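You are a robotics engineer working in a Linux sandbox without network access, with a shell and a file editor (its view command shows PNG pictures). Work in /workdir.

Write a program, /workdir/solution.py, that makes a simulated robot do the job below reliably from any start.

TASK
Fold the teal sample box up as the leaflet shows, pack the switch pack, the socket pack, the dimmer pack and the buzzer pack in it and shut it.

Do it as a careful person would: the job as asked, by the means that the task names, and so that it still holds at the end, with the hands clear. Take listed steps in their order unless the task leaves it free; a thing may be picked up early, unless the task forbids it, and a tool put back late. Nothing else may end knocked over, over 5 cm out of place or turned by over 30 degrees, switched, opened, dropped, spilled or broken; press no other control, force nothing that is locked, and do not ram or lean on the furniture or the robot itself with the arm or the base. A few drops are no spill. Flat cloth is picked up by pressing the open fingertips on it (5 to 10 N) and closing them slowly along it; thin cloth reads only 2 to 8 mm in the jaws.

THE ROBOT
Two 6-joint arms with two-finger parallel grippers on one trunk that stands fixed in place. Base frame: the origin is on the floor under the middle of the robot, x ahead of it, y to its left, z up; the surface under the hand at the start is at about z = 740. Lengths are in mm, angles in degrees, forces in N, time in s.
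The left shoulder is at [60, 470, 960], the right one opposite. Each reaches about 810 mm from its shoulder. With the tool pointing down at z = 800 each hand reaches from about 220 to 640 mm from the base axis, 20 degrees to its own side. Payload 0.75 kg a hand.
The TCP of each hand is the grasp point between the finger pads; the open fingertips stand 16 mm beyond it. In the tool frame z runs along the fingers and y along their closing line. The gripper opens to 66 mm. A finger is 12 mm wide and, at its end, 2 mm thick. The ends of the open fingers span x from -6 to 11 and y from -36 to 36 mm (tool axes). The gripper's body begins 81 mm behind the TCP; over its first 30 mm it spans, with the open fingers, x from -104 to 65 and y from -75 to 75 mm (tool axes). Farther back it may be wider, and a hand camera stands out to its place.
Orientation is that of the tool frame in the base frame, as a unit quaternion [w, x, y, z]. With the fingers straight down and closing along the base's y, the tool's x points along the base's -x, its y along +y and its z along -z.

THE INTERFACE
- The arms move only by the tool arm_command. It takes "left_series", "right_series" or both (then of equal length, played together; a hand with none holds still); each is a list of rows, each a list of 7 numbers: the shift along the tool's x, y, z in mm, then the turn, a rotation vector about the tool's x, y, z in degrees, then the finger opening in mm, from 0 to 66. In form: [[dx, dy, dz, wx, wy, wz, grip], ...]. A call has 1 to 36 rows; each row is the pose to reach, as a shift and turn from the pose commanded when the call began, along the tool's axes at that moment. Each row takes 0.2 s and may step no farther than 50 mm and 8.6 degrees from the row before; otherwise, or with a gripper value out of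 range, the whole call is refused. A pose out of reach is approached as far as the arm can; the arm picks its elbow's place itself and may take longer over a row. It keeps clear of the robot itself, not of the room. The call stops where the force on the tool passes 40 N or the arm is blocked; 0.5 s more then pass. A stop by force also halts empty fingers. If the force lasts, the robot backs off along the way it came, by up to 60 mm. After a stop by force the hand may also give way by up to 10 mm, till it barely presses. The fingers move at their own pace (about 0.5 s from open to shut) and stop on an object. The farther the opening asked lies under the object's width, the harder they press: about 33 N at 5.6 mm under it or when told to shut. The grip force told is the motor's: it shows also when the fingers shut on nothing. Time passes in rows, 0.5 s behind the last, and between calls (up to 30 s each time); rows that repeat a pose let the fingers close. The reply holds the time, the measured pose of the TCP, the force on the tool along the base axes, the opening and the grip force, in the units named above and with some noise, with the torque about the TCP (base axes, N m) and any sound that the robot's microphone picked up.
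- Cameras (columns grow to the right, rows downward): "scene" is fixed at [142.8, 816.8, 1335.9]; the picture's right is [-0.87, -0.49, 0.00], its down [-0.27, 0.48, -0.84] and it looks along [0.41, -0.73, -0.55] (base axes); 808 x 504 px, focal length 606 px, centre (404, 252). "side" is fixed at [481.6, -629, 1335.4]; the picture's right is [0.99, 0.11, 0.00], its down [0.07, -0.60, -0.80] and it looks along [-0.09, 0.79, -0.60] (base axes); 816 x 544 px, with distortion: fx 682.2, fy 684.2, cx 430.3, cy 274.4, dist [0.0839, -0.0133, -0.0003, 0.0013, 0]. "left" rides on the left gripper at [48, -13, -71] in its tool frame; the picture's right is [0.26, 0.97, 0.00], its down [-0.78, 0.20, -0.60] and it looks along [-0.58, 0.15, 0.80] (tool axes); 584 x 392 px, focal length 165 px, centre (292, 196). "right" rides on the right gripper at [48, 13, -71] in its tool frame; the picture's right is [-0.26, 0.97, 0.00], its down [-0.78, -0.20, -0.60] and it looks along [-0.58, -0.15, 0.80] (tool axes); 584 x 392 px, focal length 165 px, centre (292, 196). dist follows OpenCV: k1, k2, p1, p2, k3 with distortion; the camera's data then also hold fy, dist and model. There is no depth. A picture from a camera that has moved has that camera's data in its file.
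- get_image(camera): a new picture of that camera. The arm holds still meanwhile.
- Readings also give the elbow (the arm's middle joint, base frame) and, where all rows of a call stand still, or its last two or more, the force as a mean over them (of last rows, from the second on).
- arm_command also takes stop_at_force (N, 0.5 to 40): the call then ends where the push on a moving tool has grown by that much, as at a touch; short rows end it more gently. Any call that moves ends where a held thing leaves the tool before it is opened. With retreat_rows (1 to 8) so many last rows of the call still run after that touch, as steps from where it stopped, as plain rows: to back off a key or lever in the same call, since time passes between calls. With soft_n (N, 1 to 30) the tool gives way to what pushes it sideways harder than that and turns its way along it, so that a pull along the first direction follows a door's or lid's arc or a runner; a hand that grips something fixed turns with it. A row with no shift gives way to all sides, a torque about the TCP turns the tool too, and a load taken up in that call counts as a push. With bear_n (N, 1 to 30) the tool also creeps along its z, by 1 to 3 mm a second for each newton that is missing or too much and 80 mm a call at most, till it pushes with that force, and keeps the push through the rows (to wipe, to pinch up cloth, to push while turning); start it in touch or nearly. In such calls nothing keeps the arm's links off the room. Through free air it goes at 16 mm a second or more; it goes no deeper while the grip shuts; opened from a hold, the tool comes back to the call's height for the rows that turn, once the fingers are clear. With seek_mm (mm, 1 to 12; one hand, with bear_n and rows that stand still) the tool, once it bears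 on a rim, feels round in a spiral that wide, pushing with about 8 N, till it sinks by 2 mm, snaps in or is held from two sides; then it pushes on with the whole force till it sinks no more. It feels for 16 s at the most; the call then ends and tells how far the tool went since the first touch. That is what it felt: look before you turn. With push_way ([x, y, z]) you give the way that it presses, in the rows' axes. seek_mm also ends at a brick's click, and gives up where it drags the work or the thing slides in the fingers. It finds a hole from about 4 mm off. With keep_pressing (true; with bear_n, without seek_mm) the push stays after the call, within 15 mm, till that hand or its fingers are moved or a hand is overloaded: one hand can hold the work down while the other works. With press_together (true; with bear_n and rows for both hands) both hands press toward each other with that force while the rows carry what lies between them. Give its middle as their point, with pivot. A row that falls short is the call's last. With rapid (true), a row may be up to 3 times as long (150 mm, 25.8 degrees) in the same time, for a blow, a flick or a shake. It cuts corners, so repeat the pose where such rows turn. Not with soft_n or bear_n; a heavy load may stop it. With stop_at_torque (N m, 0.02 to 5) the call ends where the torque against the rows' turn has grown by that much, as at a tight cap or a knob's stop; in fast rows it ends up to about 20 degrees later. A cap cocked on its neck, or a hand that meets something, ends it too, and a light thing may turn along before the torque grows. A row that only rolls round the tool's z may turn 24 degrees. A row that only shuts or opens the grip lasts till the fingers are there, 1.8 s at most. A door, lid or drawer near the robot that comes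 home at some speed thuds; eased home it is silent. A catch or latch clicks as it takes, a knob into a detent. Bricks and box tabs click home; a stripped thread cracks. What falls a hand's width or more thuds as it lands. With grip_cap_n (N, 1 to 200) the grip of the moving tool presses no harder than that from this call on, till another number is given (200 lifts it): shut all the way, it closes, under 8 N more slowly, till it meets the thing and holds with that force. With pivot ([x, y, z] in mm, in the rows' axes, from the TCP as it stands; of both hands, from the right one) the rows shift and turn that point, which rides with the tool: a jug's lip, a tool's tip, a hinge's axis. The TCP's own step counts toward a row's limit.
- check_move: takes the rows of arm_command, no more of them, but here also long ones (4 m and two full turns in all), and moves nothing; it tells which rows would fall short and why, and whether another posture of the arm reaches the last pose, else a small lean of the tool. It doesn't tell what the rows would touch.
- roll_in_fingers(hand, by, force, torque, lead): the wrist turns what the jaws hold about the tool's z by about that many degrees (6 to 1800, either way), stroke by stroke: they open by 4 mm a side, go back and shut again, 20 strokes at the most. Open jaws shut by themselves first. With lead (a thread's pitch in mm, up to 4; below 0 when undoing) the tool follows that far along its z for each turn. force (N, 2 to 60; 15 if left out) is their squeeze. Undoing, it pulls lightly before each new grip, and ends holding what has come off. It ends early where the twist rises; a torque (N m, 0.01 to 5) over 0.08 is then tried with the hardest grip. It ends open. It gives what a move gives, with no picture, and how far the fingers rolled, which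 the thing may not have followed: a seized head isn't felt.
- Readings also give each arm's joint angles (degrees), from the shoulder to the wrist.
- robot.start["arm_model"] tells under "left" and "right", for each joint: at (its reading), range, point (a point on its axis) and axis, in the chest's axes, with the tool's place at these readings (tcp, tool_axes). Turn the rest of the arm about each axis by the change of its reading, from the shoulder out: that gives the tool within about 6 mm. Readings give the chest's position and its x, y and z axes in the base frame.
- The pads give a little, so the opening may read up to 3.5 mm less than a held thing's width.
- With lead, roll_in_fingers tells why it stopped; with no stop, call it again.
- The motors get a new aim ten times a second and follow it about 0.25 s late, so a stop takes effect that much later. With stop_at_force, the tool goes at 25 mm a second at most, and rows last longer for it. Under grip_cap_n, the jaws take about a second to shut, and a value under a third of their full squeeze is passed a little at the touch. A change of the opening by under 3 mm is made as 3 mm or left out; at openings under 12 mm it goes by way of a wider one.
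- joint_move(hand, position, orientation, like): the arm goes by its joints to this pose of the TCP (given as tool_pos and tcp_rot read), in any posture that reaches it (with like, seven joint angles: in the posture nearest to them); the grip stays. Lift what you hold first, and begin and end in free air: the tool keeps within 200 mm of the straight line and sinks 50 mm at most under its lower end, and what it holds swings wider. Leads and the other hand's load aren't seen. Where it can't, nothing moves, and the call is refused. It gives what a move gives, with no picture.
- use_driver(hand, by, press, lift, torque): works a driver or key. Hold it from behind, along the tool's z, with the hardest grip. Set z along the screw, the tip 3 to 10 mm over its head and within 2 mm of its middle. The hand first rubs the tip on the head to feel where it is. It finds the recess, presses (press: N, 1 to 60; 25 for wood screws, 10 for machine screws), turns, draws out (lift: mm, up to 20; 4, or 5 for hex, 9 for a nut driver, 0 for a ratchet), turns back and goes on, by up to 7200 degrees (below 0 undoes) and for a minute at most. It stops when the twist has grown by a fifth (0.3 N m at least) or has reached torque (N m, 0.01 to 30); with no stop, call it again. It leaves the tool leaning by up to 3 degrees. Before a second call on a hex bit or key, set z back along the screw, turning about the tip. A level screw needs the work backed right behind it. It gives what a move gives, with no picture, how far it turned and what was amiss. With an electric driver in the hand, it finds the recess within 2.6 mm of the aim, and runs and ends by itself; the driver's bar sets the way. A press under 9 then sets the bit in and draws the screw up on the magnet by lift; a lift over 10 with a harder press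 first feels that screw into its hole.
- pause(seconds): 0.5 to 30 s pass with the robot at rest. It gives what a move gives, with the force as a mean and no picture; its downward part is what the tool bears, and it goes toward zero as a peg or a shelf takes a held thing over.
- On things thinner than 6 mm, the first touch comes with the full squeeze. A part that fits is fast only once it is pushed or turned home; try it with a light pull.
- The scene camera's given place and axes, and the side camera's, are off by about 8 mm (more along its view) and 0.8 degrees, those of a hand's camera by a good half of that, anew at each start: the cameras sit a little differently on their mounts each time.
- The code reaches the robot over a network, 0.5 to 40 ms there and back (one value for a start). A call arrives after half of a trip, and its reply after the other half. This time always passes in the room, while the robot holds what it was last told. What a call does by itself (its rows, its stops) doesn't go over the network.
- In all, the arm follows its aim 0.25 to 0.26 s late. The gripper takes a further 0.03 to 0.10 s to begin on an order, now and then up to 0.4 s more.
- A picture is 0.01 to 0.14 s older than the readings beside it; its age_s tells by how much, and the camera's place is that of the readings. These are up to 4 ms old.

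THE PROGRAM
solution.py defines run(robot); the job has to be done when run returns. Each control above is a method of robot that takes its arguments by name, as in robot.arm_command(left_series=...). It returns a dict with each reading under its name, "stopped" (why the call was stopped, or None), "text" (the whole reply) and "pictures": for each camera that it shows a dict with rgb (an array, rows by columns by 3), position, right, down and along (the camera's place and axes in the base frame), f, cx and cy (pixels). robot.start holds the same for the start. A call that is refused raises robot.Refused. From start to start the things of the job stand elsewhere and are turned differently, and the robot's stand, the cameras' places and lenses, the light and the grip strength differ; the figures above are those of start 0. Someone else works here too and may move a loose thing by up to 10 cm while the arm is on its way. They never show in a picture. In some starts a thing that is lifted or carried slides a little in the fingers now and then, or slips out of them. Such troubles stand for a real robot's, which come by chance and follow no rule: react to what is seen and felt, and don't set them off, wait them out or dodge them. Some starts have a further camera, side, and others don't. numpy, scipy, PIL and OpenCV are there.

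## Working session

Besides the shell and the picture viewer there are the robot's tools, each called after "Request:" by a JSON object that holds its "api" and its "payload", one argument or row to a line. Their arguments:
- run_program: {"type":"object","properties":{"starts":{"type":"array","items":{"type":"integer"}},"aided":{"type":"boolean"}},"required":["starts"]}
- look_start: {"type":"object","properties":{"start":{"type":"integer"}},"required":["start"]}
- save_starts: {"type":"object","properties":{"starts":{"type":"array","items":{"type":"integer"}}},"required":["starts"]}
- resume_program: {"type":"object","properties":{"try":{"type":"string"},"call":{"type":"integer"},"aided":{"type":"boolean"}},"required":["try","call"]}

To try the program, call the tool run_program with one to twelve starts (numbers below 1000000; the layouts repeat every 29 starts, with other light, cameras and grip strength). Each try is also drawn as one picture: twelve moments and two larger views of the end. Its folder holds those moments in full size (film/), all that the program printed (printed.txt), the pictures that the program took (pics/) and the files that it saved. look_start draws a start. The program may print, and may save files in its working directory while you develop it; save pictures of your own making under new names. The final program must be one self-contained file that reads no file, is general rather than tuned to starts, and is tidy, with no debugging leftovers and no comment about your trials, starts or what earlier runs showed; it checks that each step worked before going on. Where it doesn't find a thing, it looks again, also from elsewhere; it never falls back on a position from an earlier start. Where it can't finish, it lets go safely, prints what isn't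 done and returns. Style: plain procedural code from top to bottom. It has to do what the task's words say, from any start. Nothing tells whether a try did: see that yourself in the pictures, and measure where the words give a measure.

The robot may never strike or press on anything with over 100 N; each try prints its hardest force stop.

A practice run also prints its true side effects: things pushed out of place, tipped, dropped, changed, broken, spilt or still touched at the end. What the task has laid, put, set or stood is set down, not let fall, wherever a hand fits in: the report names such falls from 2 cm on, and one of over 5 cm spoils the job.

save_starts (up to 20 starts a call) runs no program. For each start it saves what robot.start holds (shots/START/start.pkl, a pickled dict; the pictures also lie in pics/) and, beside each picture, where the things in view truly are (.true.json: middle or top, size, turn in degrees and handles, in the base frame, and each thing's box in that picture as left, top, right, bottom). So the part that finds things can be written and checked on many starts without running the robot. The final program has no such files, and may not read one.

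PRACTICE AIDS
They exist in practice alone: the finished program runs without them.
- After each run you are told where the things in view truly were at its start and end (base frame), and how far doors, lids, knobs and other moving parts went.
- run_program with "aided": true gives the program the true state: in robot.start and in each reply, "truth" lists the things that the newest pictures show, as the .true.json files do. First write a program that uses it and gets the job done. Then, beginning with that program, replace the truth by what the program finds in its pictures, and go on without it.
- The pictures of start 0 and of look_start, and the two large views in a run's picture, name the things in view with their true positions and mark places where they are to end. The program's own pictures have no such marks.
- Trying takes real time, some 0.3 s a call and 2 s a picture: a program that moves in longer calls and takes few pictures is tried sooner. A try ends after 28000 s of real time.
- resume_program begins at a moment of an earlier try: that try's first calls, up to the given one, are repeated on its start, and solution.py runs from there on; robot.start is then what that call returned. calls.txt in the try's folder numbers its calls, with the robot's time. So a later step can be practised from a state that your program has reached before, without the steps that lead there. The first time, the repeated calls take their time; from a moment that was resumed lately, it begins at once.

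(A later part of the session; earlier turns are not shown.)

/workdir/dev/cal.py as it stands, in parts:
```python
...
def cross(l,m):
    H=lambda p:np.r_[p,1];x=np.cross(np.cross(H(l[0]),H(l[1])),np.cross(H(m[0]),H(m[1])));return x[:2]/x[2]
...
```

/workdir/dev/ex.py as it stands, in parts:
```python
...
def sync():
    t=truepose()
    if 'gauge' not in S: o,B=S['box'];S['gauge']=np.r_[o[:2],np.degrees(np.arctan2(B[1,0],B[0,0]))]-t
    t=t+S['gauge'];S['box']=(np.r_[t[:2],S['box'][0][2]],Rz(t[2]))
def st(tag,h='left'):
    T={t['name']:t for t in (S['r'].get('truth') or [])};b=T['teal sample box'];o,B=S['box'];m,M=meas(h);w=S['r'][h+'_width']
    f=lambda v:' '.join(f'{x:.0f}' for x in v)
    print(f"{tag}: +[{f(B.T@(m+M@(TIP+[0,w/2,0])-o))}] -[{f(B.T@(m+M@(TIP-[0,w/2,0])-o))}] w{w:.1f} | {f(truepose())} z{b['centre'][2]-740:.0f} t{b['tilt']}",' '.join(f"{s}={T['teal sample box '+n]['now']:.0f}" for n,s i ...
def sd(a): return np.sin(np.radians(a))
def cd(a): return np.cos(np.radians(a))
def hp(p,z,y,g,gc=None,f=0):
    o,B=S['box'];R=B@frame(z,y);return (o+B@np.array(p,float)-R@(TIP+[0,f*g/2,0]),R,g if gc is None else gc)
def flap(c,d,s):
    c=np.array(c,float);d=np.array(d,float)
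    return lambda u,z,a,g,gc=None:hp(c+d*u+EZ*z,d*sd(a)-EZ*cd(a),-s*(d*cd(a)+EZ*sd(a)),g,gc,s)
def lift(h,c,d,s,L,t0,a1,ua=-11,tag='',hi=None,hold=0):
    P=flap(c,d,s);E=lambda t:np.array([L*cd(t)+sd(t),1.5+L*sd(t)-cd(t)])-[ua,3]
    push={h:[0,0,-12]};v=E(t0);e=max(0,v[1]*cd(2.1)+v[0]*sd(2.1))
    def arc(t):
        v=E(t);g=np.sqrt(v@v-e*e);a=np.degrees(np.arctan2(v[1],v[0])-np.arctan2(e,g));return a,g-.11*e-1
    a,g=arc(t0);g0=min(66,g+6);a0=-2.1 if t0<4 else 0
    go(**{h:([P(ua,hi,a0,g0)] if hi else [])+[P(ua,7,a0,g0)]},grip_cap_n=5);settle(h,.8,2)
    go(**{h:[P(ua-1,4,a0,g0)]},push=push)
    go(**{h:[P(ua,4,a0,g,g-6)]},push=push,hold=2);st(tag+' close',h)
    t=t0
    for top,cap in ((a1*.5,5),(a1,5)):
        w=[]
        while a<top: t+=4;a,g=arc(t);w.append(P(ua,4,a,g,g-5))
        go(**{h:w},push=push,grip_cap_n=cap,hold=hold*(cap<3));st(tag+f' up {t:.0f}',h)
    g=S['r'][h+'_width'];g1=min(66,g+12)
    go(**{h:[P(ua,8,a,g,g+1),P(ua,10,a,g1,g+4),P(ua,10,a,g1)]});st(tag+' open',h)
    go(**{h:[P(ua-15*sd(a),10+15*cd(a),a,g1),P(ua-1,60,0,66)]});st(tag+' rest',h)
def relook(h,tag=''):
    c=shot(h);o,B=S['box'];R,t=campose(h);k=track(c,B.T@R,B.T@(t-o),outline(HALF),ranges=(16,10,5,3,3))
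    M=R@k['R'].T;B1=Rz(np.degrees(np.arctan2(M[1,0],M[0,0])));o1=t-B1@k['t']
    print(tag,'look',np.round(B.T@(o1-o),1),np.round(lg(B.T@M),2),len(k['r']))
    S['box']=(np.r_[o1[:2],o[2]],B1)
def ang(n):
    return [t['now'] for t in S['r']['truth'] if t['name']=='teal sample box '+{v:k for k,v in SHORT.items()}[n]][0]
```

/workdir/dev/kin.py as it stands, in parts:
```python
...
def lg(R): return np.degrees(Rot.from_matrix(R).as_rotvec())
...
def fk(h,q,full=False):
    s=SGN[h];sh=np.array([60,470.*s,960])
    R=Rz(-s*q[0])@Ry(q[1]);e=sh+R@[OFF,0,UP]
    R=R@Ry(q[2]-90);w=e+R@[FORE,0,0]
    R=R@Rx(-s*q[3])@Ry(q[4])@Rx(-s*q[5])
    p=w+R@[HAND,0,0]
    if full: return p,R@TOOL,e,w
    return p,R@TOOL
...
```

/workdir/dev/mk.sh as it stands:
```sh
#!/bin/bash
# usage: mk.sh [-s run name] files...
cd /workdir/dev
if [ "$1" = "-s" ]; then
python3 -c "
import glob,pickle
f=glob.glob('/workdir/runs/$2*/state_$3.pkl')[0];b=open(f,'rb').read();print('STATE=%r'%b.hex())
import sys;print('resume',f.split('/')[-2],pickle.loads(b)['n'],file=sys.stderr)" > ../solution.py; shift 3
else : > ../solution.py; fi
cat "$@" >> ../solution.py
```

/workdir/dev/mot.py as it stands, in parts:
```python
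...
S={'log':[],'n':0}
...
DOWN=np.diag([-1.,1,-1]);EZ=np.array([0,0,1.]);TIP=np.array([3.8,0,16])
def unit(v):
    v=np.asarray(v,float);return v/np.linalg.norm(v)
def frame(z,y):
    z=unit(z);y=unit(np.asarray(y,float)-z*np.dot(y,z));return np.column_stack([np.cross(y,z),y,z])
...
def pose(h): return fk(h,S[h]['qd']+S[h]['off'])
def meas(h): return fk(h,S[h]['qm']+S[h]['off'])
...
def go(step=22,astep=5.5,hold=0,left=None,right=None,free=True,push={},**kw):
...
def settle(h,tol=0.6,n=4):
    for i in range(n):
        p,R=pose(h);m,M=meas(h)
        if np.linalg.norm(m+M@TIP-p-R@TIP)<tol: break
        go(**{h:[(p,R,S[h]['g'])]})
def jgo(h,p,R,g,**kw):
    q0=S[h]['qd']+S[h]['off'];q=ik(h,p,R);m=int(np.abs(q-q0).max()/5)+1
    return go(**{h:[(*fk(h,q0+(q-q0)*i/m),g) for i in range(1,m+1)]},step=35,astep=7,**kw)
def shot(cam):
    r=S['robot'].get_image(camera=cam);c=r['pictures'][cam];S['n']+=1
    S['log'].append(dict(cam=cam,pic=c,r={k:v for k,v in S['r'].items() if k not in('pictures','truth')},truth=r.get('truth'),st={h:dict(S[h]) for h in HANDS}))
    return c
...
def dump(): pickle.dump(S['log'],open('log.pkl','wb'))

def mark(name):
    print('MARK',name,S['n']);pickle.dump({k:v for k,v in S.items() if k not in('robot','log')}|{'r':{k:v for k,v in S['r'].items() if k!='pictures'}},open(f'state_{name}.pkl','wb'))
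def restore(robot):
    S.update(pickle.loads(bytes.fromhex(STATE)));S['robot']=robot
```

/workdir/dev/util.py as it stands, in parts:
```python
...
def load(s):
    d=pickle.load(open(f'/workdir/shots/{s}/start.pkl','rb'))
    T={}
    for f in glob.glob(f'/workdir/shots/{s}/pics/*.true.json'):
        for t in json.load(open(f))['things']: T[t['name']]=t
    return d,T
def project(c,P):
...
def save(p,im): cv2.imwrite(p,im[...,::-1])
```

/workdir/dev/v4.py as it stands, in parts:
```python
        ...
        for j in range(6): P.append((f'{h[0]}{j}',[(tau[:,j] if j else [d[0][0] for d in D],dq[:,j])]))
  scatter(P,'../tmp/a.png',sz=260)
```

View /workdir/tmp/a.png

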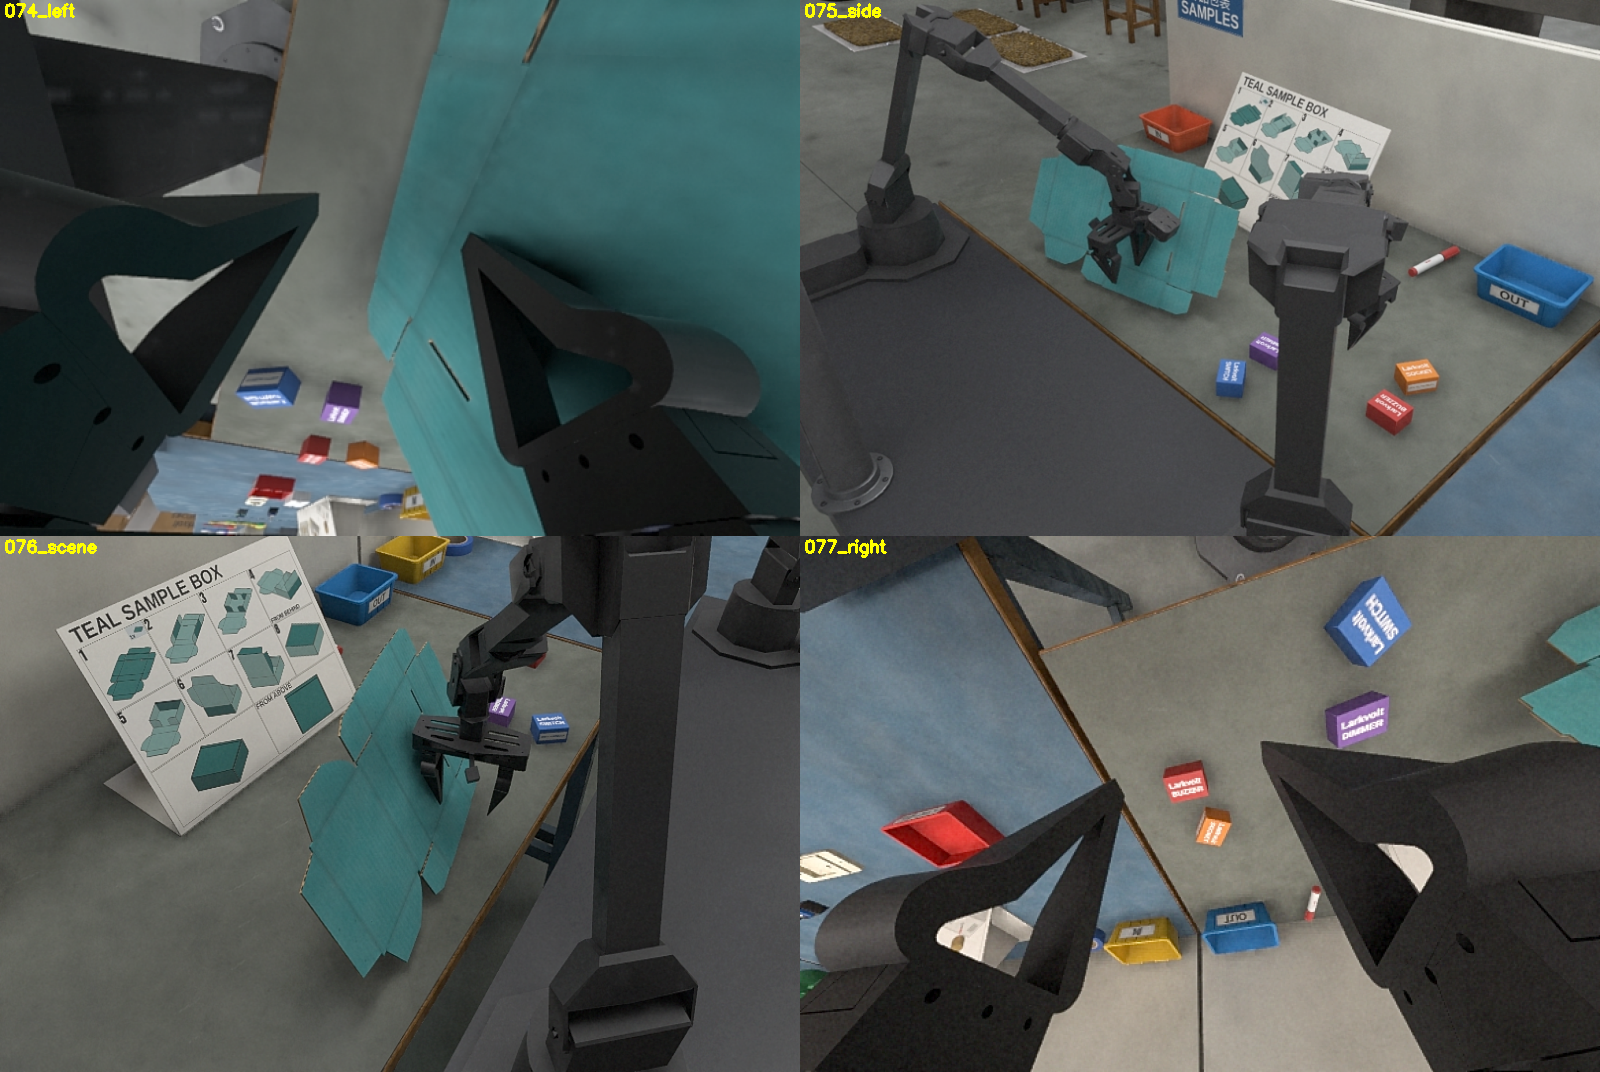

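```bash
cd /workdir
cd dev; python3 - <<'EOF'
s=open('ex.py').read()
a=s.index('def lift(');b=s.index('def relook')
s=s[:a]+'''def lift(h,c,d,s,L,t0,a1=41,tag='',hi=None):
    ua=max(-18,L*cd(t0)-63.2);P=flap(c,d,s);E=lambda t:np.array([L*cd(t)+sd(t),1.5+L*sd(t)-cd(t)])-[ua,3]
    D=S['box'][1]@np.array(d,float);v=E(t0);a0=-2.1 if t0<8 else 0;e=max(0,v[1]*cd(a0)-v[0]*sd(a0))
    def arc(t):
        v=E(t);g=np.sqrt(v@v-e*e);a=np.degrees(np.arctan2(v[1],v[0])-np.arctan2(e,g));return a,g-.11*e-1
    a,g=arc(t0)
    go(**{h:([P(ua,hi,a0,66)] if hi else [])+[P(ua,7,a0,66)]},grip_cap_n=8);settle(h,.8,2)
    go(**{h:[P(ua-.5,4,a0,66)]},push={h:-10*EZ})
    go(**{h:[P(ua,4,a0,g,g-6)]},push={h:-10*EZ-2*D},hold=2);st(tag+' close',h)
    t=t0;w=[]
    while a<a1: t+=1;a,g=arc(t);w+=[P(ua,4,a,g,g-5)]*int((t-t0)%4<.01 or a>=a1)
    go(**{h:w},push={h:-11*EZ-3*D});st(tag+f' up {t:.0f}',h)
    g=S['r'][h+'_width'];g1=min(66,g+12)
    go(**{h:[P(ua,7,a,g,g+1),P(ua,9,a,g1,g+4),P(ua,9,a,g1),P(ua-10*sd(a),9+10*cd(a),a,g1),P(ua-1,(t-25)*.6+10,0,66)]});st(tag+' rest',h)
def finish(h,c,d,s,L,t0,top,tag=''):
    P=flap(c,d,s);ua=-12;g=L*cd(t0)-ua;D=S['box'][1]@np.array(d,float)
    go(**{h:[P(ua,7,0,min(66,g+12))]},grip_cap_n=10);go(**{h:[P(ua,4,0,min(66,g+12))]},push={h:-10*EZ})
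    go(**{h:[P(ua,4,0,g),P(ua,4,6,g-8),P(ua,4,10,g-16),P(ua,4,10,g-24),P(ua,4,5,16),P(ua,4,0,14)]},push={h:-10*EZ-3*D},hold=1);st(tag+' closed',h)
    go(**{h:[P(-7,8,0,9),P(-1.5,10,0,3,0)]},hold=3,grip_cap_n=30);st(tag+' pinch',h)
    a=top-90;go(**{h:[P(-1.5*cd(x)-8.5*sd(x),1.5+8.5*cd(x)-1.5*sd(x),x,3,0) for x in (a/2,a)]},astep=4);st(tag+' over',h)
    go(**{h:[P(-1.5,10,0,3,0)]});st(tag+' back',h)
'''+s[b:]
open('ex.py','w').write(s)
EOF
cat > e1.py <<'EOF'
def run(robot):
    restore(robot)
    try:
        h='left';c,d,s,L=[-84,0,0],[-1,0,0],1,50.2;P=flap(c,d,s)
        go(left=[P(-13,40,0,66)]);relook(h)
        lift(h,c,d,s,L,0);sync();mark('l1')
        lift(h,c,d,s,L,ang('LS'));sync();mark('l2')
        finish(h,c,d,s,L,ang('LS'),122);mark('l3')
        go(left=[P(-10,10,0,20)],hold=1);go(left=[P(-10,70,0,20)]);st('free');shot('left');mark('LS')
    finally: dump()
EOF
./mk.sh -s 014 placed kin.py mot.py cal.py ex.py e1.py
```

```text
resume 014_start16 43
```

Request:
{"api": "resume_program", "payload": {
  "try": "014_start16",
  "call": 43,
  "aided": true
}}

```text
start 16: the program ran to its end; ended at 142 s after 25 calls; force stops 1, the hardest at 40 N; side effects: none; picture: runs/020_start16/film.png
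truly, at the start (base frame, mm): teal sample box middle [423.0, 178.0, 741.0], turned 14.0 degrees; switch pack middle [312.0, -122.0, 755.0], turned -141.0 degrees; teal sample box inside top [422.0, 179.0, 743.0], turned 14.0 degrees; socket pack middle [529.0, -322.0, 755.0], turned -31.0 degrees; dimmer pack middle [405.0, -119.0, 755.0], turned 99.0 degrees; buzzer pack middle [434.0, -339.0, 755.0], turned 89.0 degrees; teal sample box left front ear middle [340.0, 59.0, 741.0], turned to -0.0 degrees (shut 90.0, open 0.0); teal sample box left side middle [317.0, 151.0, 741.0], turned to -0.0 degrees (shut 90.0, open 0.0); teal sample box front wall middle [446.0, 86.0, 741.0], turned to -0.0 degrees (shut 90.0, open 0.0); teal sample box left back ear middle [294.0, 242.0, 741.0], turned to 0.0 degrees (shut 90.0, open 0.0); teal sample box wall top middle [453.0, 59.0, 741.0], turned to -0.0 degrees (shut 90.0, open 0.0); teal sample box inner wall middle [460.0, 32.0, 741.0], turned to -0.0 degrees (shut 90.0, open 0.0); teal sample box back wall middle [399.0, 269.0, 741.0], turned to -0.0 degrees (shut 90.0, open 0.0); teal sample box left lid wing middle [282.0, 334.0, 741.0], turned to 0.0 degrees (shut 90.0, open 0.0); teal sample box right front ear middle [552.0, 113.0, 741.0], turned to -0.0 degrees (shut 90.0, open 0.0); teal sample box right side middle [528.0, 205.0, 741.0], turned to -0.0 degrees (shut 90.0, open 0.0)
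truly, at the end (base frame, mm): teal sample box middle [448.0, 202.0, 742.0], turned 16.0 degrees; switch pack middle [312.0, -122.0, 755.0], turned -141.0 degrees; teal sample box inside top [447.0, 204.0, 743.0], turned 16.0 degrees; socket pack middle [529.0, -322.0, 755.0], turned -31.0 degrees; dimmer pack middle [405.0, -119.0, 755.0], turned 99.0 degrees; buzzer pack middle [434.0, -339.0, 755.0], turned 89.0 degrees; teal sample box left side middle [354.0, 175.0, 763.0], turned to 57.4 degrees (shut 90.0, open 0.0); teal sample box left back ear middle [328.0, 265.0, 763.0], turned to 0.2 degrees (shut 90.0, open 0.0); teal sample box left front ear middle [381.0, 84.0, 763.0], turned to -0.0 degrees (shut 90.0, open 0.0); teal sample box back wall middle [421.0, 293.0, 741.0], turned to 0.0 degrees (shut 90.0, open 0.0); teal sample box front wall middle [474.0, 112.0, 742.0], turned to -0.0 degrees (shut 90.0, open 0.0); teal sample box wall top middle [482.0, 84.0, 742.0], turned to -0.0 degrees (shut 90.0, open 0.0); teal sample box inner wall middle [490.0, 57.0, 742.0], turned to -0.0 degrees (shut 90.0, open 0.0); teal sample box left lid wing middle [301.0, 353.0, 742.0], turned to 0.2 degrees (shut 90.0, open 0.0); teal sample box lid middle [396.0, 378.0, 742.0], turned to 0.0 degrees (shut 90.0, open 0.0); teal sample box right side middle [552.0, 233.0, 742.0], turned to 0.8 degrees (shut 90.0, open 0.0)
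truly, parts that move: teal sample box left front ear turns from 90 (shut) to 0 (open) degrees: -0 at the start, -0 to -0 on the way, -0 at the end; teal sample box left side turns from 90 (shut) to 0 (open) degrees: -0 at the start, -0 to 115 on the way, 57.4 at the end; teal sample box front wall turns from 90 (shut) to 0 (open) degrees: -0 at the start, -0 to 0.1 on the way, -0 at the end; teal sample box left back ear turns from 90 (shut) to 0 (open) degrees: 0 at the start, 0 to 0.2 on the way, 0.2 at the end; teal sample box wall top turns from 90 (shut) to 0 (open) degrees: -0 at the start, -0 to -0 on the way, -0 at the end; teal sample box inner wall turns from 90 (shut) to 0 (open) degrees: -0 at the start, -0 to -0 on the way, -0 at the end; teal sample box back wall turns from 90 (shut) to 0 (open) degrees: -0 at the start, -0 to 0.3 on the way, 0 at the end; teal sample box left lid wing turns from 90 (shut) to 0 (open) degrees: 0 at the start, 0 to 0.2 on the way, 0.2 at the end
 look [0.4 0.4 0.1] [-0.01 -0.03  0.18] 105
 close: +[-73 4 4] -[-133 4 1] w60.8 | 432 202 14 z1 t0 
 up 54: +[-72 4 4] -[-113 4 41] w55.4 | 432 202 14 z1 t0 LS=53
 rest: +[-71 -0 27] -[-137 -0 27] w65.9 | 432 202 14 z2 t0 LS=23
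MARK l1 52
 close: +[-68 0 3] -[-127 0 3] w59.4 | 432 202 14 z1 t0 LS=23
 up 79: +[-67 0 5] -[-103 1 36] w47.9 | 432 202 14 z1 t0 LS=79
 rest: +[-67 -1 41] -[-133 -1 42] w65.9 | 433 202 15 z2 t0 LS=38
MARK l2 59
STOP stopped in row 8 (left hand): the force on the tool passed its limit at 40 N (the readings are from after the 
 closed: +[-72 1 4] -[-115 1 11] w43.6 | 435 202 15 z1 t0 LS=52
 pinch: +[-80 -3 16] -[-84 -3 16] w3.2 | 437 201 15 z4 t1 LS=82 RS=1
 over: +[-75 -2 11] -[-78 -2 13] w3.2 | 436 200 15 z1 t0 LS=115 RS=1
 back: +[-81 -2 12] -[-84 -2 12] w2.9 | 435 200 15 z1 t0 LS=88 RS=1
MARK l3 65
free: +[-74 -1 70] -[-94 -1 70] w19.8 | 448 202 16 z2 t0 LS=57 RS=1
MARK LS 68
```

```bash
cd /workdir
cd dev; cat >> ex.py <<'EOF'
def lean(az,a):
    d=np.array([cd(az),sd(az),0]);return -d*sd(a)-EZ*cd(a),np.cross(EZ,d)
def hold(h,p,az,a,F=14,s=1):
    z,y=lean(az,a);p=np.array(p,float);y=y*s
    P=lambda k:hp(p+k*EZ+[0,0,5*sd(a)],z,y,0)
    jgo(h,*P(90)[:2],0);go(**{h:[P(5)]});settle(h,1,2);go(**{h:[P(1)]},push={h:-F*EZ});st('hold',h)
def unhold(h,up=70):
    p,R=pose(h);go(**{h:[(p+up*EZ,R,0)]})
EOF
cat > e1.py <<'EOF'
def run(robot):
    restore(robot)
    try:
        h='left';c,d,s,L=[-84,0,0],[-1,0,0],-1,50.2;sync()
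        hold('right',[0,-105,3],-125,38)
        Bp=lambda u,z:hp(np.array(c)+np.array(d)*u+EZ*z+[0,25,0],-EZ,[1,0,0],66,None,-1)
        go(left=[Bp(36,70),Bp(36,30)]);st('at')
        go(left=[Bp(15,32),Bp(1.5,38)]);st('90')
        for t in (120,140,155,165,175):
            go(left=[Bp(40*cd(x)+1.5*sd(x),1.5+40*sd(x)-1.5*cd(x)) for x in (t-10,t)]);st(str(t));print(S['r']['left_ft_force'])
        shot('side');shot('left')
        go(left=[Bp(40*cd(x),1.5+40*sd(x)) for x in (160,140,120,100,80,60)]+[Bp(30,70)]);st('free');mark('LS')
    finally: dump()
EOF
./mk.sh -s 020 LS kin.py mot.py cal.py ex.py e1.py
```

```text
resume 020_start16 68
```

Request:
{"api": "resume_program", "payload": {
  "try": "020_start16",
  "call": 68,
  "aided": true
}}

```text
start 16: the program crashed; ended at 149 s after 4 calls; force stops 1, the hardest at 40 N; side effects: none; picture: runs/021_start16/film.png
truly, at the start (base frame, mm): teal sample box middle [423.0, 178.0, 741.0], turned 14.0 degrees; switch pack middle [312.0, -122.0, 755.0], turned -141.0 degrees; teal sample box inside top [422.0, 179.0, 743.0], turned 14.0 degrees; socket pack middle [529.0, -322.0, 755.0], turned -31.0 degrees; dimmer pack middle [405.0, -119.0, 755.0], turned 99.0 degrees; buzzer pack middle [434.0, -339.0, 755.0], turned 89.0 degrees; teal sample box left front ear middle [340.0, 59.0, 741.0], turned to -0.0 degrees (shut 90.0, open 0.0); teal sample box left side middle [317.0, 151.0, 741.0], turned to -0.0 degrees (shut 90.0, open 0.0); teal sample box front wall middle [446.0, 86.0, 741.0], turned to -0.0 degrees (shut 90.0, open 0.0); teal sample box left back ear middle [294.0, 242.0, 741.0], turned to 0.0 degrees (shut 90.0, open 0.0); teal sample box wall top middle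 [453.0, 59.0, 741.0], turned to -0.0 degrees (shut 90.0, open 0.0); teal sample box inner wall middle [460.0, 32.0, 741.0], turned to -0.0 degrees (shut 90.0, open 0.0); teal sample box back wall middle [399.0, 269.0, 741.0], turned to -0.0 degrees (shut 90.0, open 0.0); teal sample box left lid wing middle [282.0, 334.0, 741.0], turned to 0.0 degrees (shut 90.0, open 0.0); teal sample box right front ear middle [552.0, 113.0, 741.0], turned to -0.0 degrees (shut 90.0, open 0.0); teal sample box right side middle [528.0, 205.0, 741.0], turned to -0.0 degrees (shut 90.0, open 0.0)
truly, at the end (base frame, mm): teal sample box middle [448.0, 202.0, 742.0], turned 16.0 degrees; switch pack middle [312.0, -122.0, 755.0], turned -141.0 degrees; teal sample box inside top [447.0, 204.0, 743.0], turned 16.0 degrees; socket pack middle [529.0, -322.0, 755.0], turned -31.0 degrees; dimmer pack middle [405.0, -119.0, 755.0], turned 99.0 degrees; buzzer pack middle [434.0, -339.0, 755.0], turned 89.0 degrees; teal sample box wall top middle [482.0, 84.0, 742.0], turned to -0.0 degrees (shut 90.0, open 0.0); teal sample box front wall middle [474.0, 112.0, 742.0], turned to -0.0 degrees (shut 90.0, open 0.0); teal sample box inner wall middle [490.0, 57.0, 742.0], turned to -0.0 degrees (shut 90.0, open 0.0); teal sample box left side middle [354.0, 175.0, 763.0], turned to 57.4 degrees (shut 90.0, open 0.0); teal sample box left front ear middle [381.0, 84.0, 763.0], turned to -0.0 degrees (shut 90.0, open 0.0); teal sample box left back ear middle [328.0, 265.0, 763.0], turned to 0.2 degrees (shut 90.0, open 0.0); teal sample box right front ear middle [579.0, 142.0, 742.0], turned to 0.1 degrees (shut 90.0, open 0.0); teal sample box back wall middle [421.0, 293.0, 741.0],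 turned to 0.0 degrees (shut 90.0, open 0.0); teal sample box right side middle [552.0, 233.0, 742.0], turned to 0.8 degrees (shut 90.0, open 0.0); teal sample box left lid wing middle [301.0, 353.0, 742.0], turned to 0.2 degrees (shut 90.0, open 0.0)
truly, parts that move: teal sample box left front ear turns from 90 (shut) to 0 (open) degrees: -0 at the start, -0 to -0 on the way, -0 at the end; teal sample box left side turns from 90 (shut) to 0 (open) degrees: -0 at the start, -0 to 115 on the way, 57.4 at the end; teal sample box front wall turns from 90 (shut) to 0 (open) degrees: -0 at the start, -0 to 0.1 on the way, -0 at the end; teal sample box left back ear turns from 90 (shut) to 0 (open) degrees: 0 at the start, 0 to 0.2 on the way, 0.2 at the end; teal sample box wall top turns from 90 (shut) to 0 (open) degrees: -0 at the start, -0 to -0 on the way, -0 at the end; teal sample box inner wall turns from 90 (shut) to 0 (open) degrees: -0 at the start, -0 to -0 on the way, -0 at the end; teal sample box back wall turns from 90 (shut) to 0 (open) degrees: -0 at the start, -0 to 0.3 on the way, 0 at the end; teal sample box left lid wing turns from 90 (shut) to 0 (open) degrees: 0 at the start, 0 to 0.2 on the way, 0.2 at the end
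Traceback (most recent call last):
  File "solution.py", line 297, in run
    hold('right',[0,-105,3],-125,38)
    ~~~~^^^^^^^^^^^^^^^^^^^^^^^^^^^^
  File "solution.py", line 290, in hold
    jgo(h,*P(90)[:2],0);go(**{h:[P(5)]});settle(h,1,2);go(**{h:[P(1)]},push={h:-F*EZ});st('hold',h)
                                                       ~~^^^^^^^^^^^^^^^^^^^^^^^^^^^^^
  File "solution.py", line 91, in go
    r=S['robot'].arm_command(**a,**kw);S['r']=r;S['n']+=1
Refused: row 1 steps farther than a row can; nothing moved
```

```bash
cd /workdir/dev; cat > e1.py <<'EOF'
import re
def chk(h,poses):
    p0,R0=fk(h,S[h]['qc']);S['n']+=1
    return S['robot'].check_move(**{h+'_series':[[float(x) for x in (*(R0.T@(p-p0)),*lg(R0.T@R),0)] for p,R in poses]})
def run(robot):
    restore(robot)
    go(left=[(pose('left')[0]+[0,0,100],pose('left')[1],20)])
    R=frame(-EZ,[1,0,0]);jgo('left',np.array([400,30,900.]),R,66);print(np.round(pose('left')[1],1))
    r=go(right=[(np.array([400,-60,900.]),DOWN,0)]);print(r['text'][:900]);print(r.keys(),np.round(meas('right')[0]))
    S['right'].update(qc=S['right']['qm'].copy(),qd=S['right']['qm'].copy(),q=S['right']['qm'].copy())
    jgo('right',np.array([380,-300,950.]),DOWN,0)
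    t=chk('right',[(np.array([400,-250+10*i,900.]),DOWN) for i in range(28)]);print(t)
EOF
./mk.sh -s 020 LS kin.py mot.py cal.py ex.py e1.py
```

```text
resume 020_start16 68
```

Request:
{"api": "resume_program", "payload": {
  "try": "020_start16",
  "call": 68
}}

```text
start 16: the program ran to its end; ended at 151 s after 5 calls; force stops 1, the hardest at 40 N; side effects: none; picture: runs/022_start16/film.png
truly, at the start (base frame, mm): teal sample box middle [423.0, 178.0, 741.0], turned 14.0 degrees; switch pack middle [312.0, -122.0, 755.0], turned -141.0 degrees; teal sample box inside top [422.0, 179.0, 743.0], turned 14.0 degrees; socket pack middle [529.0, -322.0, 755.0], turned -31.0 degrees; dimmer pack middle [405.0, -119.0, 755.0], turned 99.0 degrees; buzzer pack middle [434.0, -339.0, 755.0], turned 89.0 degrees; teal sample box left front ear middle [340.0, 59.0, 741.0], turned to -0.0 degrees (shut 90.0, open 0.0); teal sample box left side middle [317.0, 151.0, 741.0], turned to -0.0 degrees (shut 90.0, open 0.0); teal sample box front wall middle [446.0, 86.0, 741.0], turned to -0.0 degrees (shut 90.0, open 0.0); teal sample box left back ear middle [294.0, 242.0, 741.0], turned to 0.0 degrees (shut 90.0, open 0.0); teal sample box wall top middle [453.0, 59.0, 741.0], turned to -0.0 degrees (shut 90.0, open 0.0); teal sample box inner wall middle [460.0, 32.0, 741.0], turned to -0.0 degrees (shut 90.0, open 0.0); teal sample box back wall middle [399.0, 269.0, 741.0], turned to -0.0 degrees (shut 90.0, open 0.0); teal sample box left lid wing middle [282.0, 334.0, 741.0], turned to 0.0 degrees (shut 90.0, open 0.0); teal sample box right front ear middle [552.0, 113.0, 741.0], turned to -0.0 degrees (shut 90.0, open 0.0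); teal sample box right side middle [528.0, 205.0, 741.0], turned to -0.0 degrees (shut 90.0, open 0.0)
truly, at the end (base frame, mm): teal sample box middle [448.0, 202.0, 742.0], turned 16.0 degrees; switch pack middle [312.0, -122.0, 755.0], turned -141.0 degrees; teal sample box inside top [447.0, 204.0, 743.0], turned 16.0 degrees; socket pack middle [529.0, -322.0, 755.0], turned -31.0 degrees; dimmer pack middle [405.0, -119.0, 755.0], turned 99.0 degrees; buzzer pack middle [434.0, -339.0, 755.0], turned 89.0 degrees; teal sample box left front ear middle [381.0, 84.0, 763.0], turned to -0.0 degrees (shut 90.0, open 0.0); teal sample box wall top middle [482.0, 84.0, 742.0], turned to -0.0 degrees (shut 90.0, open 0.0); teal sample box inner wall middle [490.0, 57.0, 742.0], turned to -0.0 degrees (shut 90.0, open 0.0); teal sample box front wall middle [474.0, 112.0, 742.0], turned to -0.0 degrees (shut 90.0, open 0.0); teal sample box left side middle [354.0, 175.0, 763.0], turned to 57.4 degrees (shut 90.0, open 0.0); teal sample box right front ear middle [579.0, 142.0, 742.0], turned to 0.1 degrees (shut 90.0, open 0.0); teal sample box left back ear middle [328.0, 265.0, 763.0], turned to 0.2 degrees (shut 90.0, open 0.0); teal sample box right side middle [552.0, 233.0, 742.0], turned to 0.8 degrees (shut 90.0, open 0.0); teal sample box back wall middle [421.0, 293.0, 741.0], turned to 0.0 degrees (shut 90.0, open 0.0); teal sample box right back ear middle [526.0, 323.0, 742.0], turned to 0.4 degrees (shut 90.0, open 0.0)
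truly, parts that move: teal sample box left front ear turns from 90 (shut) to 0 (open) degrees: -0 at the start, -0 to -0 on the way, -0 at the end; teal sample box left side turns from 90 (shut) to 0 (open) degrees: -0 at the start, -0 to 57.4 on the way, 57.4 at the end; teal sample box front wall turns from 90 (shut) to 0 (open) degrees: -0 at the start, -0 to -0 on the way, -0 at the end; teal sample box left back ear turns from 90 (shut) to 0 (open) degrees: 0 at the start, 0 to 0.2 on the way, 0.2 at the end; teal sample box wall top turns from 90 (shut) to 0 (open) degrees: -0 at the start, -0 to -0 on the way, -0 at the end; teal sample box inner wall turns from 90 (shut) to 0 (open) degrees: -0 at the start, -0 to -0 on the way, -0 at the end; teal sample box back wall turns from 90 (shut) to 0 (open) degrees: -0 at the start, -0 to -0 on the way, 0 at the end; teal sample box left lid wing turns from 90 (shut) to 0 (open) degrees: 0 at the start, 0 to 0.2 on the way, 0.2 at the end
[[ 0.  1.  0.]
 [ 1.  0. -0.]
 [ 0. -0. -1.]]
STOP stopped in row 11 (right hand): the force on the tool passed its limit at 40 N (the readings are from after th
time_s: 148.8
left_tool_pos: [427.1, 59.0, 892.9]
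left_tcp_rot: [-0.015, 0.674, 0.738, 0.034]
left_ft_force: [7.0, -5.8, 1.7]
left_torque: [0.19, 0.26, 0.0]
left_width: 65.5
left_gripper_force: 0.1
left_joint angles: [49.6, 47.0, 0.0, 48.6, -3.7, 86.6, -35.0]
left_elbow: [228.9, 272.0, 1121.0]
right_tool_pos: [398.0, -137.0, 918.8]
right_tcp_rot: [-0.006, 0.037, 0.999, 0.005]
right_ft_force: [12.0, 10.9, 2.4]
right_torque: [-0.08, 0.27, -0.04]
right_width: 0.0
right_gripper_force: 0.1
right_joint angles: [44.2, 26.5, 0.0, 79.7, 1.0, 74.0, 48.1]
right_elbow: [193.9, -340.1, 1201.9]
right joints allow a turn about the tool's z of: [120.0, -220.0]
chest position: [-0.0, 0.1, 960.0]
chest axes: [[1.0, 0.0, 0.0], [0.0, 1.0, 0.0], [0.0, 0.0, 1.0]]
stops so far: 2, the hardest at 40 N
stopped in row 11 (right hand): the force on the tool passed its limit at 40 N (the readings are from after the
dict_keys(['stopped', 'text', 'time_s', 'left_tool_pos', 'left_tcp_rot', 'left_ft_force', 'left_torque', 'left_width', 'left_gripper_force', 'left_joint angles', 'left_elbow', 'right_tool_pos', 'right_tcp_rot', 'right_ft_force', 'right_torque', 'right_width', 'right_gripper_force', 'right_joint angles', 'right_elbow', "right joints allow a turn about the tool's z of", 'chest position', 'chest axes', 'stops so far', 'stopped in row 11 (right hand)', 'pictures']) [ 402. -138.  916.]
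{'stopped': None, 'text': 'right hand would fall short: row 20, 21, 22, 23, 24, 25, 26, 27, 28 (row 20: the arm would meet the other arm; short by 13.0 mm and 0.0 degrees; no clear posture reaches the last pose from here; it does with the tool turned by [21.0, -21.0, 0.0] degrees about the base axes)', 'right hand would fall short': 'row 20, 21, 22, 23, 24, 25, 26, 27, 28 (row 20: the arm would meet the other arm; short by 13.0 mm and 0.0 degrees; no clear posture reaches the last pose from here; it does with the tool turned by [21.0, -21.0, 0.0] degrees about the base axes)', 'pictures': {}}
```

```bash
cd /workdir; cd dev; cat > e1.py <<'EOF'
def run(robot):
    restore(robot)
    try:
        go(left=[(pose('left')[0]+[0,0,100],pose('left')[1],66)]);jgo('right',np.array([250,-450,1050.]),DOWN,66)
        c=shot('side');print(c['position']);p=np.array([430,80,900.]);v=unit(np.array(c['position'])-p-[0,0,80]);z=unit(-EZ+v*v[2])
        for y in (v,np.cross(v,z)):
            jgo('left',p,frame(z,y),66);shot('side')
    finally: dump()
EOF
./mk.sh -s 020 LS kin.py mot.py cal.py ex.py e1.py
```

```text
resume 020_start16 68
```

Request:
{"api": "resume_program", "payload": {
  "try": "020_start16",
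  "call": 68
}}

```text
start 16: the program ran to its end; ended at 167 s after 9 calls; force stops 0; side effects: none; picture: runs/023_start16/film.png
truly, at the start (base frame, mm): teal sample box middle [423.0, 178.0, 741.0], turned 14.0 degrees; switch pack middle [312.0, -122.0, 755.0], turned -141.0 degrees; teal sample box inside top [422.0, 179.0, 743.0], turned 14.0 degrees; socket pack middle [529.0, -322.0, 755.0], turned -31.0 degrees; dimmer pack middle [405.0, -119.0, 755.0], turned 99.0 degrees; buzzer pack middle [434.0, -339.0, 755.0], turned 89.0 degrees; teal sample box left front ear middle [340.0, 59.0, 741.0], turned to -0.0 degrees (shut 90.0, open 0.0); teal sample box left side middle [317.0, 151.0, 741.0], turned to -0.0 degrees (shut 90.0, open 0.0); teal sample box front wall middle [446.0, 86.0, 741.0], turned to -0.0 degrees (shut 90.0, open 0.0); teal sample box left back ear middle [294.0, 242.0, 741.0], turned to 0.0 degrees (shut 90.0, open 0.0); teal sample box wall top middle [453.0, 59.0, 741.0], turned to -0.0 degrees (shut 90.0, open 0.0); teal sample box inner wall middle [460.0, 32.0, 741.0], turned to -0.0 degrees (shut 90.0, open 0.0); teal sample box back wall middle [399.0, 269.0, 741.0], turned to -0.0 degrees (shut 90.0, open 0.0); teal sample box left lid wing middle [282.0, 334.0, 741.0], turned to 0.0 degrees (shut 90.0, open 0.0); teal sample box right front ear middle [552.0, 113.0, 741.0], turned to -0.0 degrees (shut 90.0, open 0.0); teal sample box right side middle [528.0, 205.0, 741.0], turned to -0.0 degrees (shut 90.0, open 0.0)
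truly, at the end (base frame, mm): teal sample box middle [448.0, 202.0, 742.0], turned 16.0 degrees; switch pack middle [312.0, -122.0, 755.0], turned -141.0 degrees; teal sample box inside top [447.0, 204.0, 743.0], turned 16.0 degrees; socket pack middle [529.0, -322.0, 755.0], turned -31.0 degrees; dimmer pack middle [405.0, -119.0, 755.0], turned 99.0 degrees; buzzer pack middle [434.0, -339.0, 755.0], turned 89.0 degrees; teal sample box left front ear middle [381.0, 84.0, 763.0], turned to -0.0 degrees (shut 90.0, open 0.0); teal sample box wall top middle [482.0, 84.0, 742.0], turned to -0.0 degrees (shut 90.0, open 0.0); teal sample box front wall middle [474.0, 112.0, 742.0], turned to -0.0 degrees (shut 90.0, open 0.0); teal sample box inner wall middle [490.0, 57.0, 742.0], turned to -0.0 degrees (shut 90.0, open 0.0); teal sample box left side middle [354.0, 175.0, 763.0], turned to 57.4 degrees (shut 90.0, open 0.0); teal sample box right front ear middle [579.0, 142.0, 742.0], turned to 0.1 degrees (shut 90.0, open 0.0); teal sample box right side middle [552.0, 233.0, 742.0], turned to 0.8 degrees (shut 90.0, open 0.0); teal sample box left back ear middle [328.0, 265.0, 763.0], turned to 0.2 degrees (shut 90.0, open 0.0); teal sample box back wall middle [421.0, 293.0, 741.0], turned to 0.0 degrees (shut 90.0, open 0.0); teal sample box right back ear middle [526.0, 323.0, 742.0], turned to 0.4 degrees (shut 90.0, open 0.0)
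truly, parts that move: teal sample box left front ear turns from 90 (shut) to 0 (open) degrees: -0 at the start, -0 to -0 on the way, -0 at the end; teal sample box left side turns from 90 (shut) to 0 (open) degrees: -0 at the start, -0 to 57.4 on the way, 57.4 at the end; teal sample box front wall turns from 90 (shut) to 0 (open) degrees: -0 at the start, -0 to -0 on the way, -0 at the end; teal sample box left back ear turns from 90 (shut) to 0 (open) degrees: 0 at the start, 0 to 0.2 on the way, 0.2 at the end; teal sample box wall top turns from 90 (shut) to 0 (open) degrees: -0 at the start, -0 to -0 on the way, -0 at the end; teal sample box inner wall turns from 90 (shut) to 0 (open) degrees: -0 at the start, -0 to -0 on the way, -0 at the end; teal sample box back wall turns from 90 (shut) to 0 (open) degrees: -0 at the start, -0 to -0 on the way, 0 at the end; teal sample box left lid wing turns from 90 (shut) to 0 (open) degrees: 0 at the start, 0 to 0.2 on the way, 0.2 at the end
[-290.6 -746.7 1552.1]
```

```bash
cd /workdir/dev; cat > /tmp/t.py <<'EOF'
exec(open('kin.py').read());from util import *
L=pickle.load(open(sorted(glob.glob('../runs/*/log.pkl'))[-1],'rb'));ims=[]
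for k,e in enumerate(L[1:3]):
    c=e['pic'];s=e['st']['left'];p,R,el,w=fk('left',s['qm']+s['off'],True)
    a=np.arange(-140,140,.4);z=np.arange(-330,30,.4);A,Z=np.meshgrid(a,z)
    P=p+A[...,None]*R[:,k]+Z[...,None]*R[:,2];uv=project(c,P).astype(np.float32)
    im=cv2.remap(c['rgb'],uv[...,0],uv[...,1],cv2.INTER_CUBIC);im=(255*(im/255.)**.55).astype(np.uint8)
    for t in range(-120,140,40): cv2.line(im,(int((t+140)/.4),0),(int((t+140)/.4),900),(255,255,0),1);cv2.putText(im,str(t),(int((t+140)/.4),12),0,.5,(255,0,0),1)
    for t in range(-320,30,40): cv2.line(im,(0,int((t+330)/.4)),(700,int((t+330)/.4)),(255,255,0),1);cv2.putText(im,str(t),(0,int((t+330)/.4)),0,.5,(255,0,0),1)
    ims.append(im)
save('../tmp/a.png',np.hstack(ims))
EOF
python3 /tmp/t.py
```

```text
Traceback (most recent call last):
  File "/tmp/t.py", line 1, in <module>
    exec(open('kin.py').read());from util import *
                                ^^^^^^^^^^^^^^^^^^
ModuleNotFoundError: No module named 'util'
```

View /workdir/tmp/a.png

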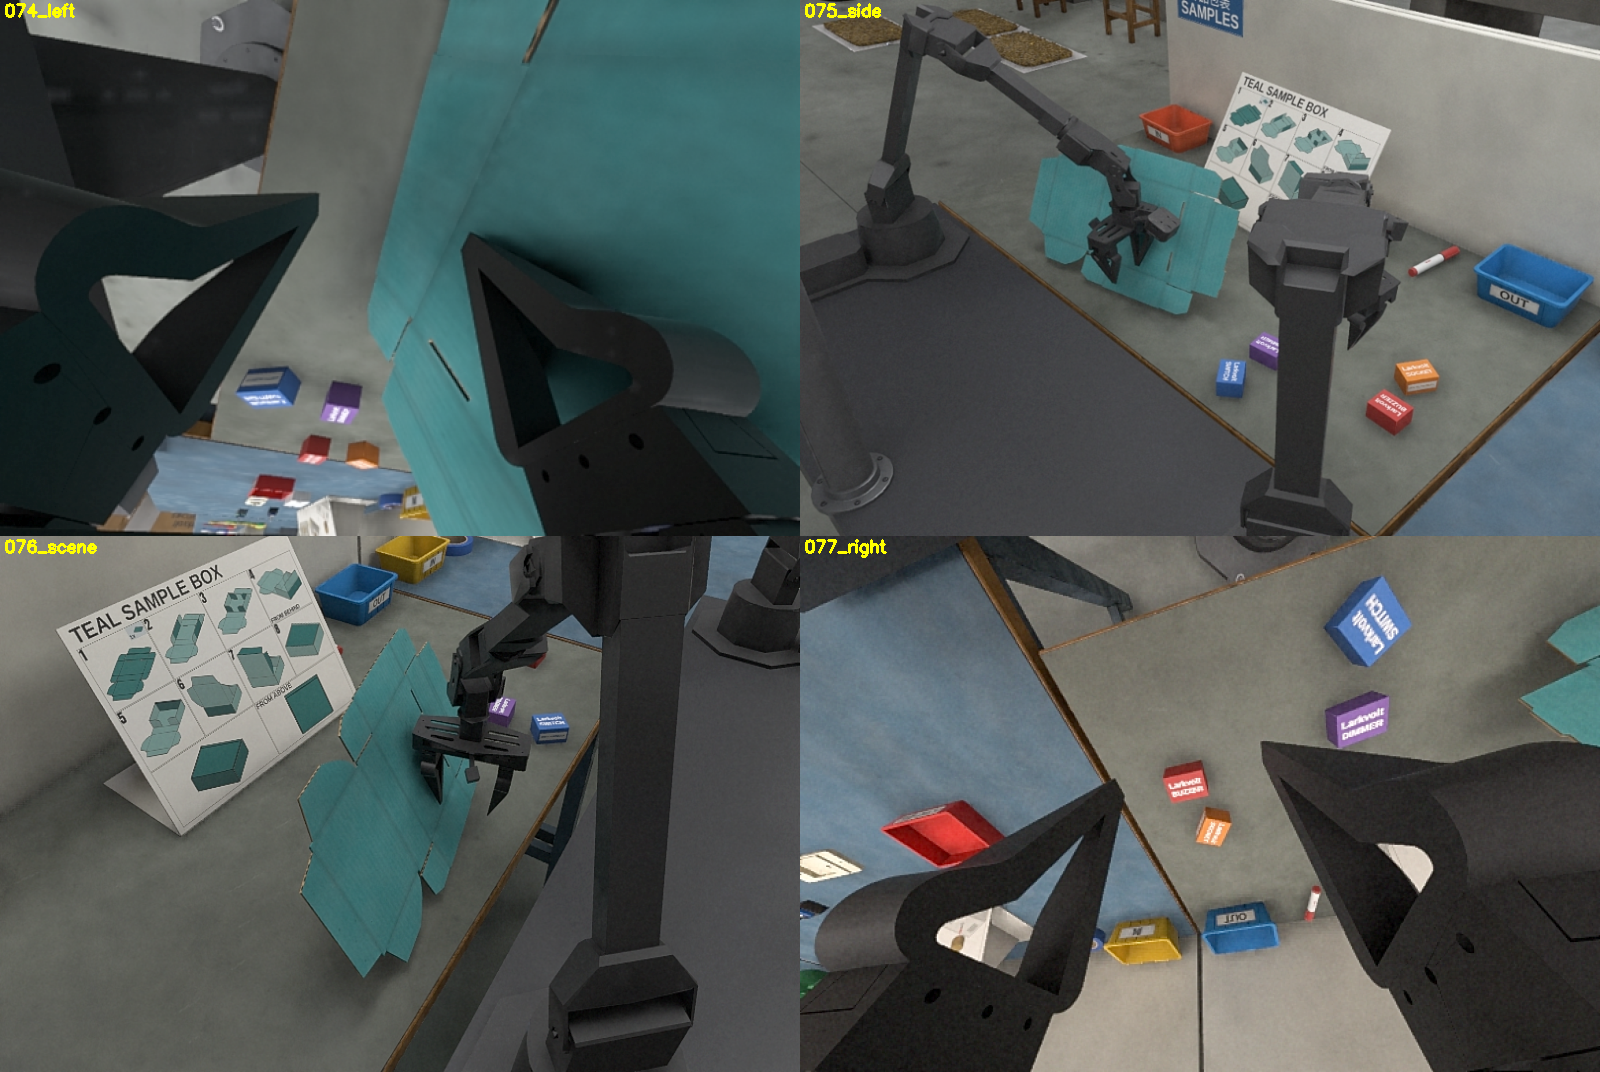

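```bash
cd /workdir/dev; PYTHONPATH=. python3 /tmp/t.py && echo ok
```

```text
Traceback (most recent call last):
  File "/tmp/t.py", line 1, in <module>
    exec(open('kin.py').read());from util import *
                                ^^^^^^^^^^^^^^^^^^
  File "/workdir/dev/util.py", line 1, in <module>
    import numpy as np, cv2, json, glob, pickle
ModuleNotFoundError: No module named 'cv2'
```

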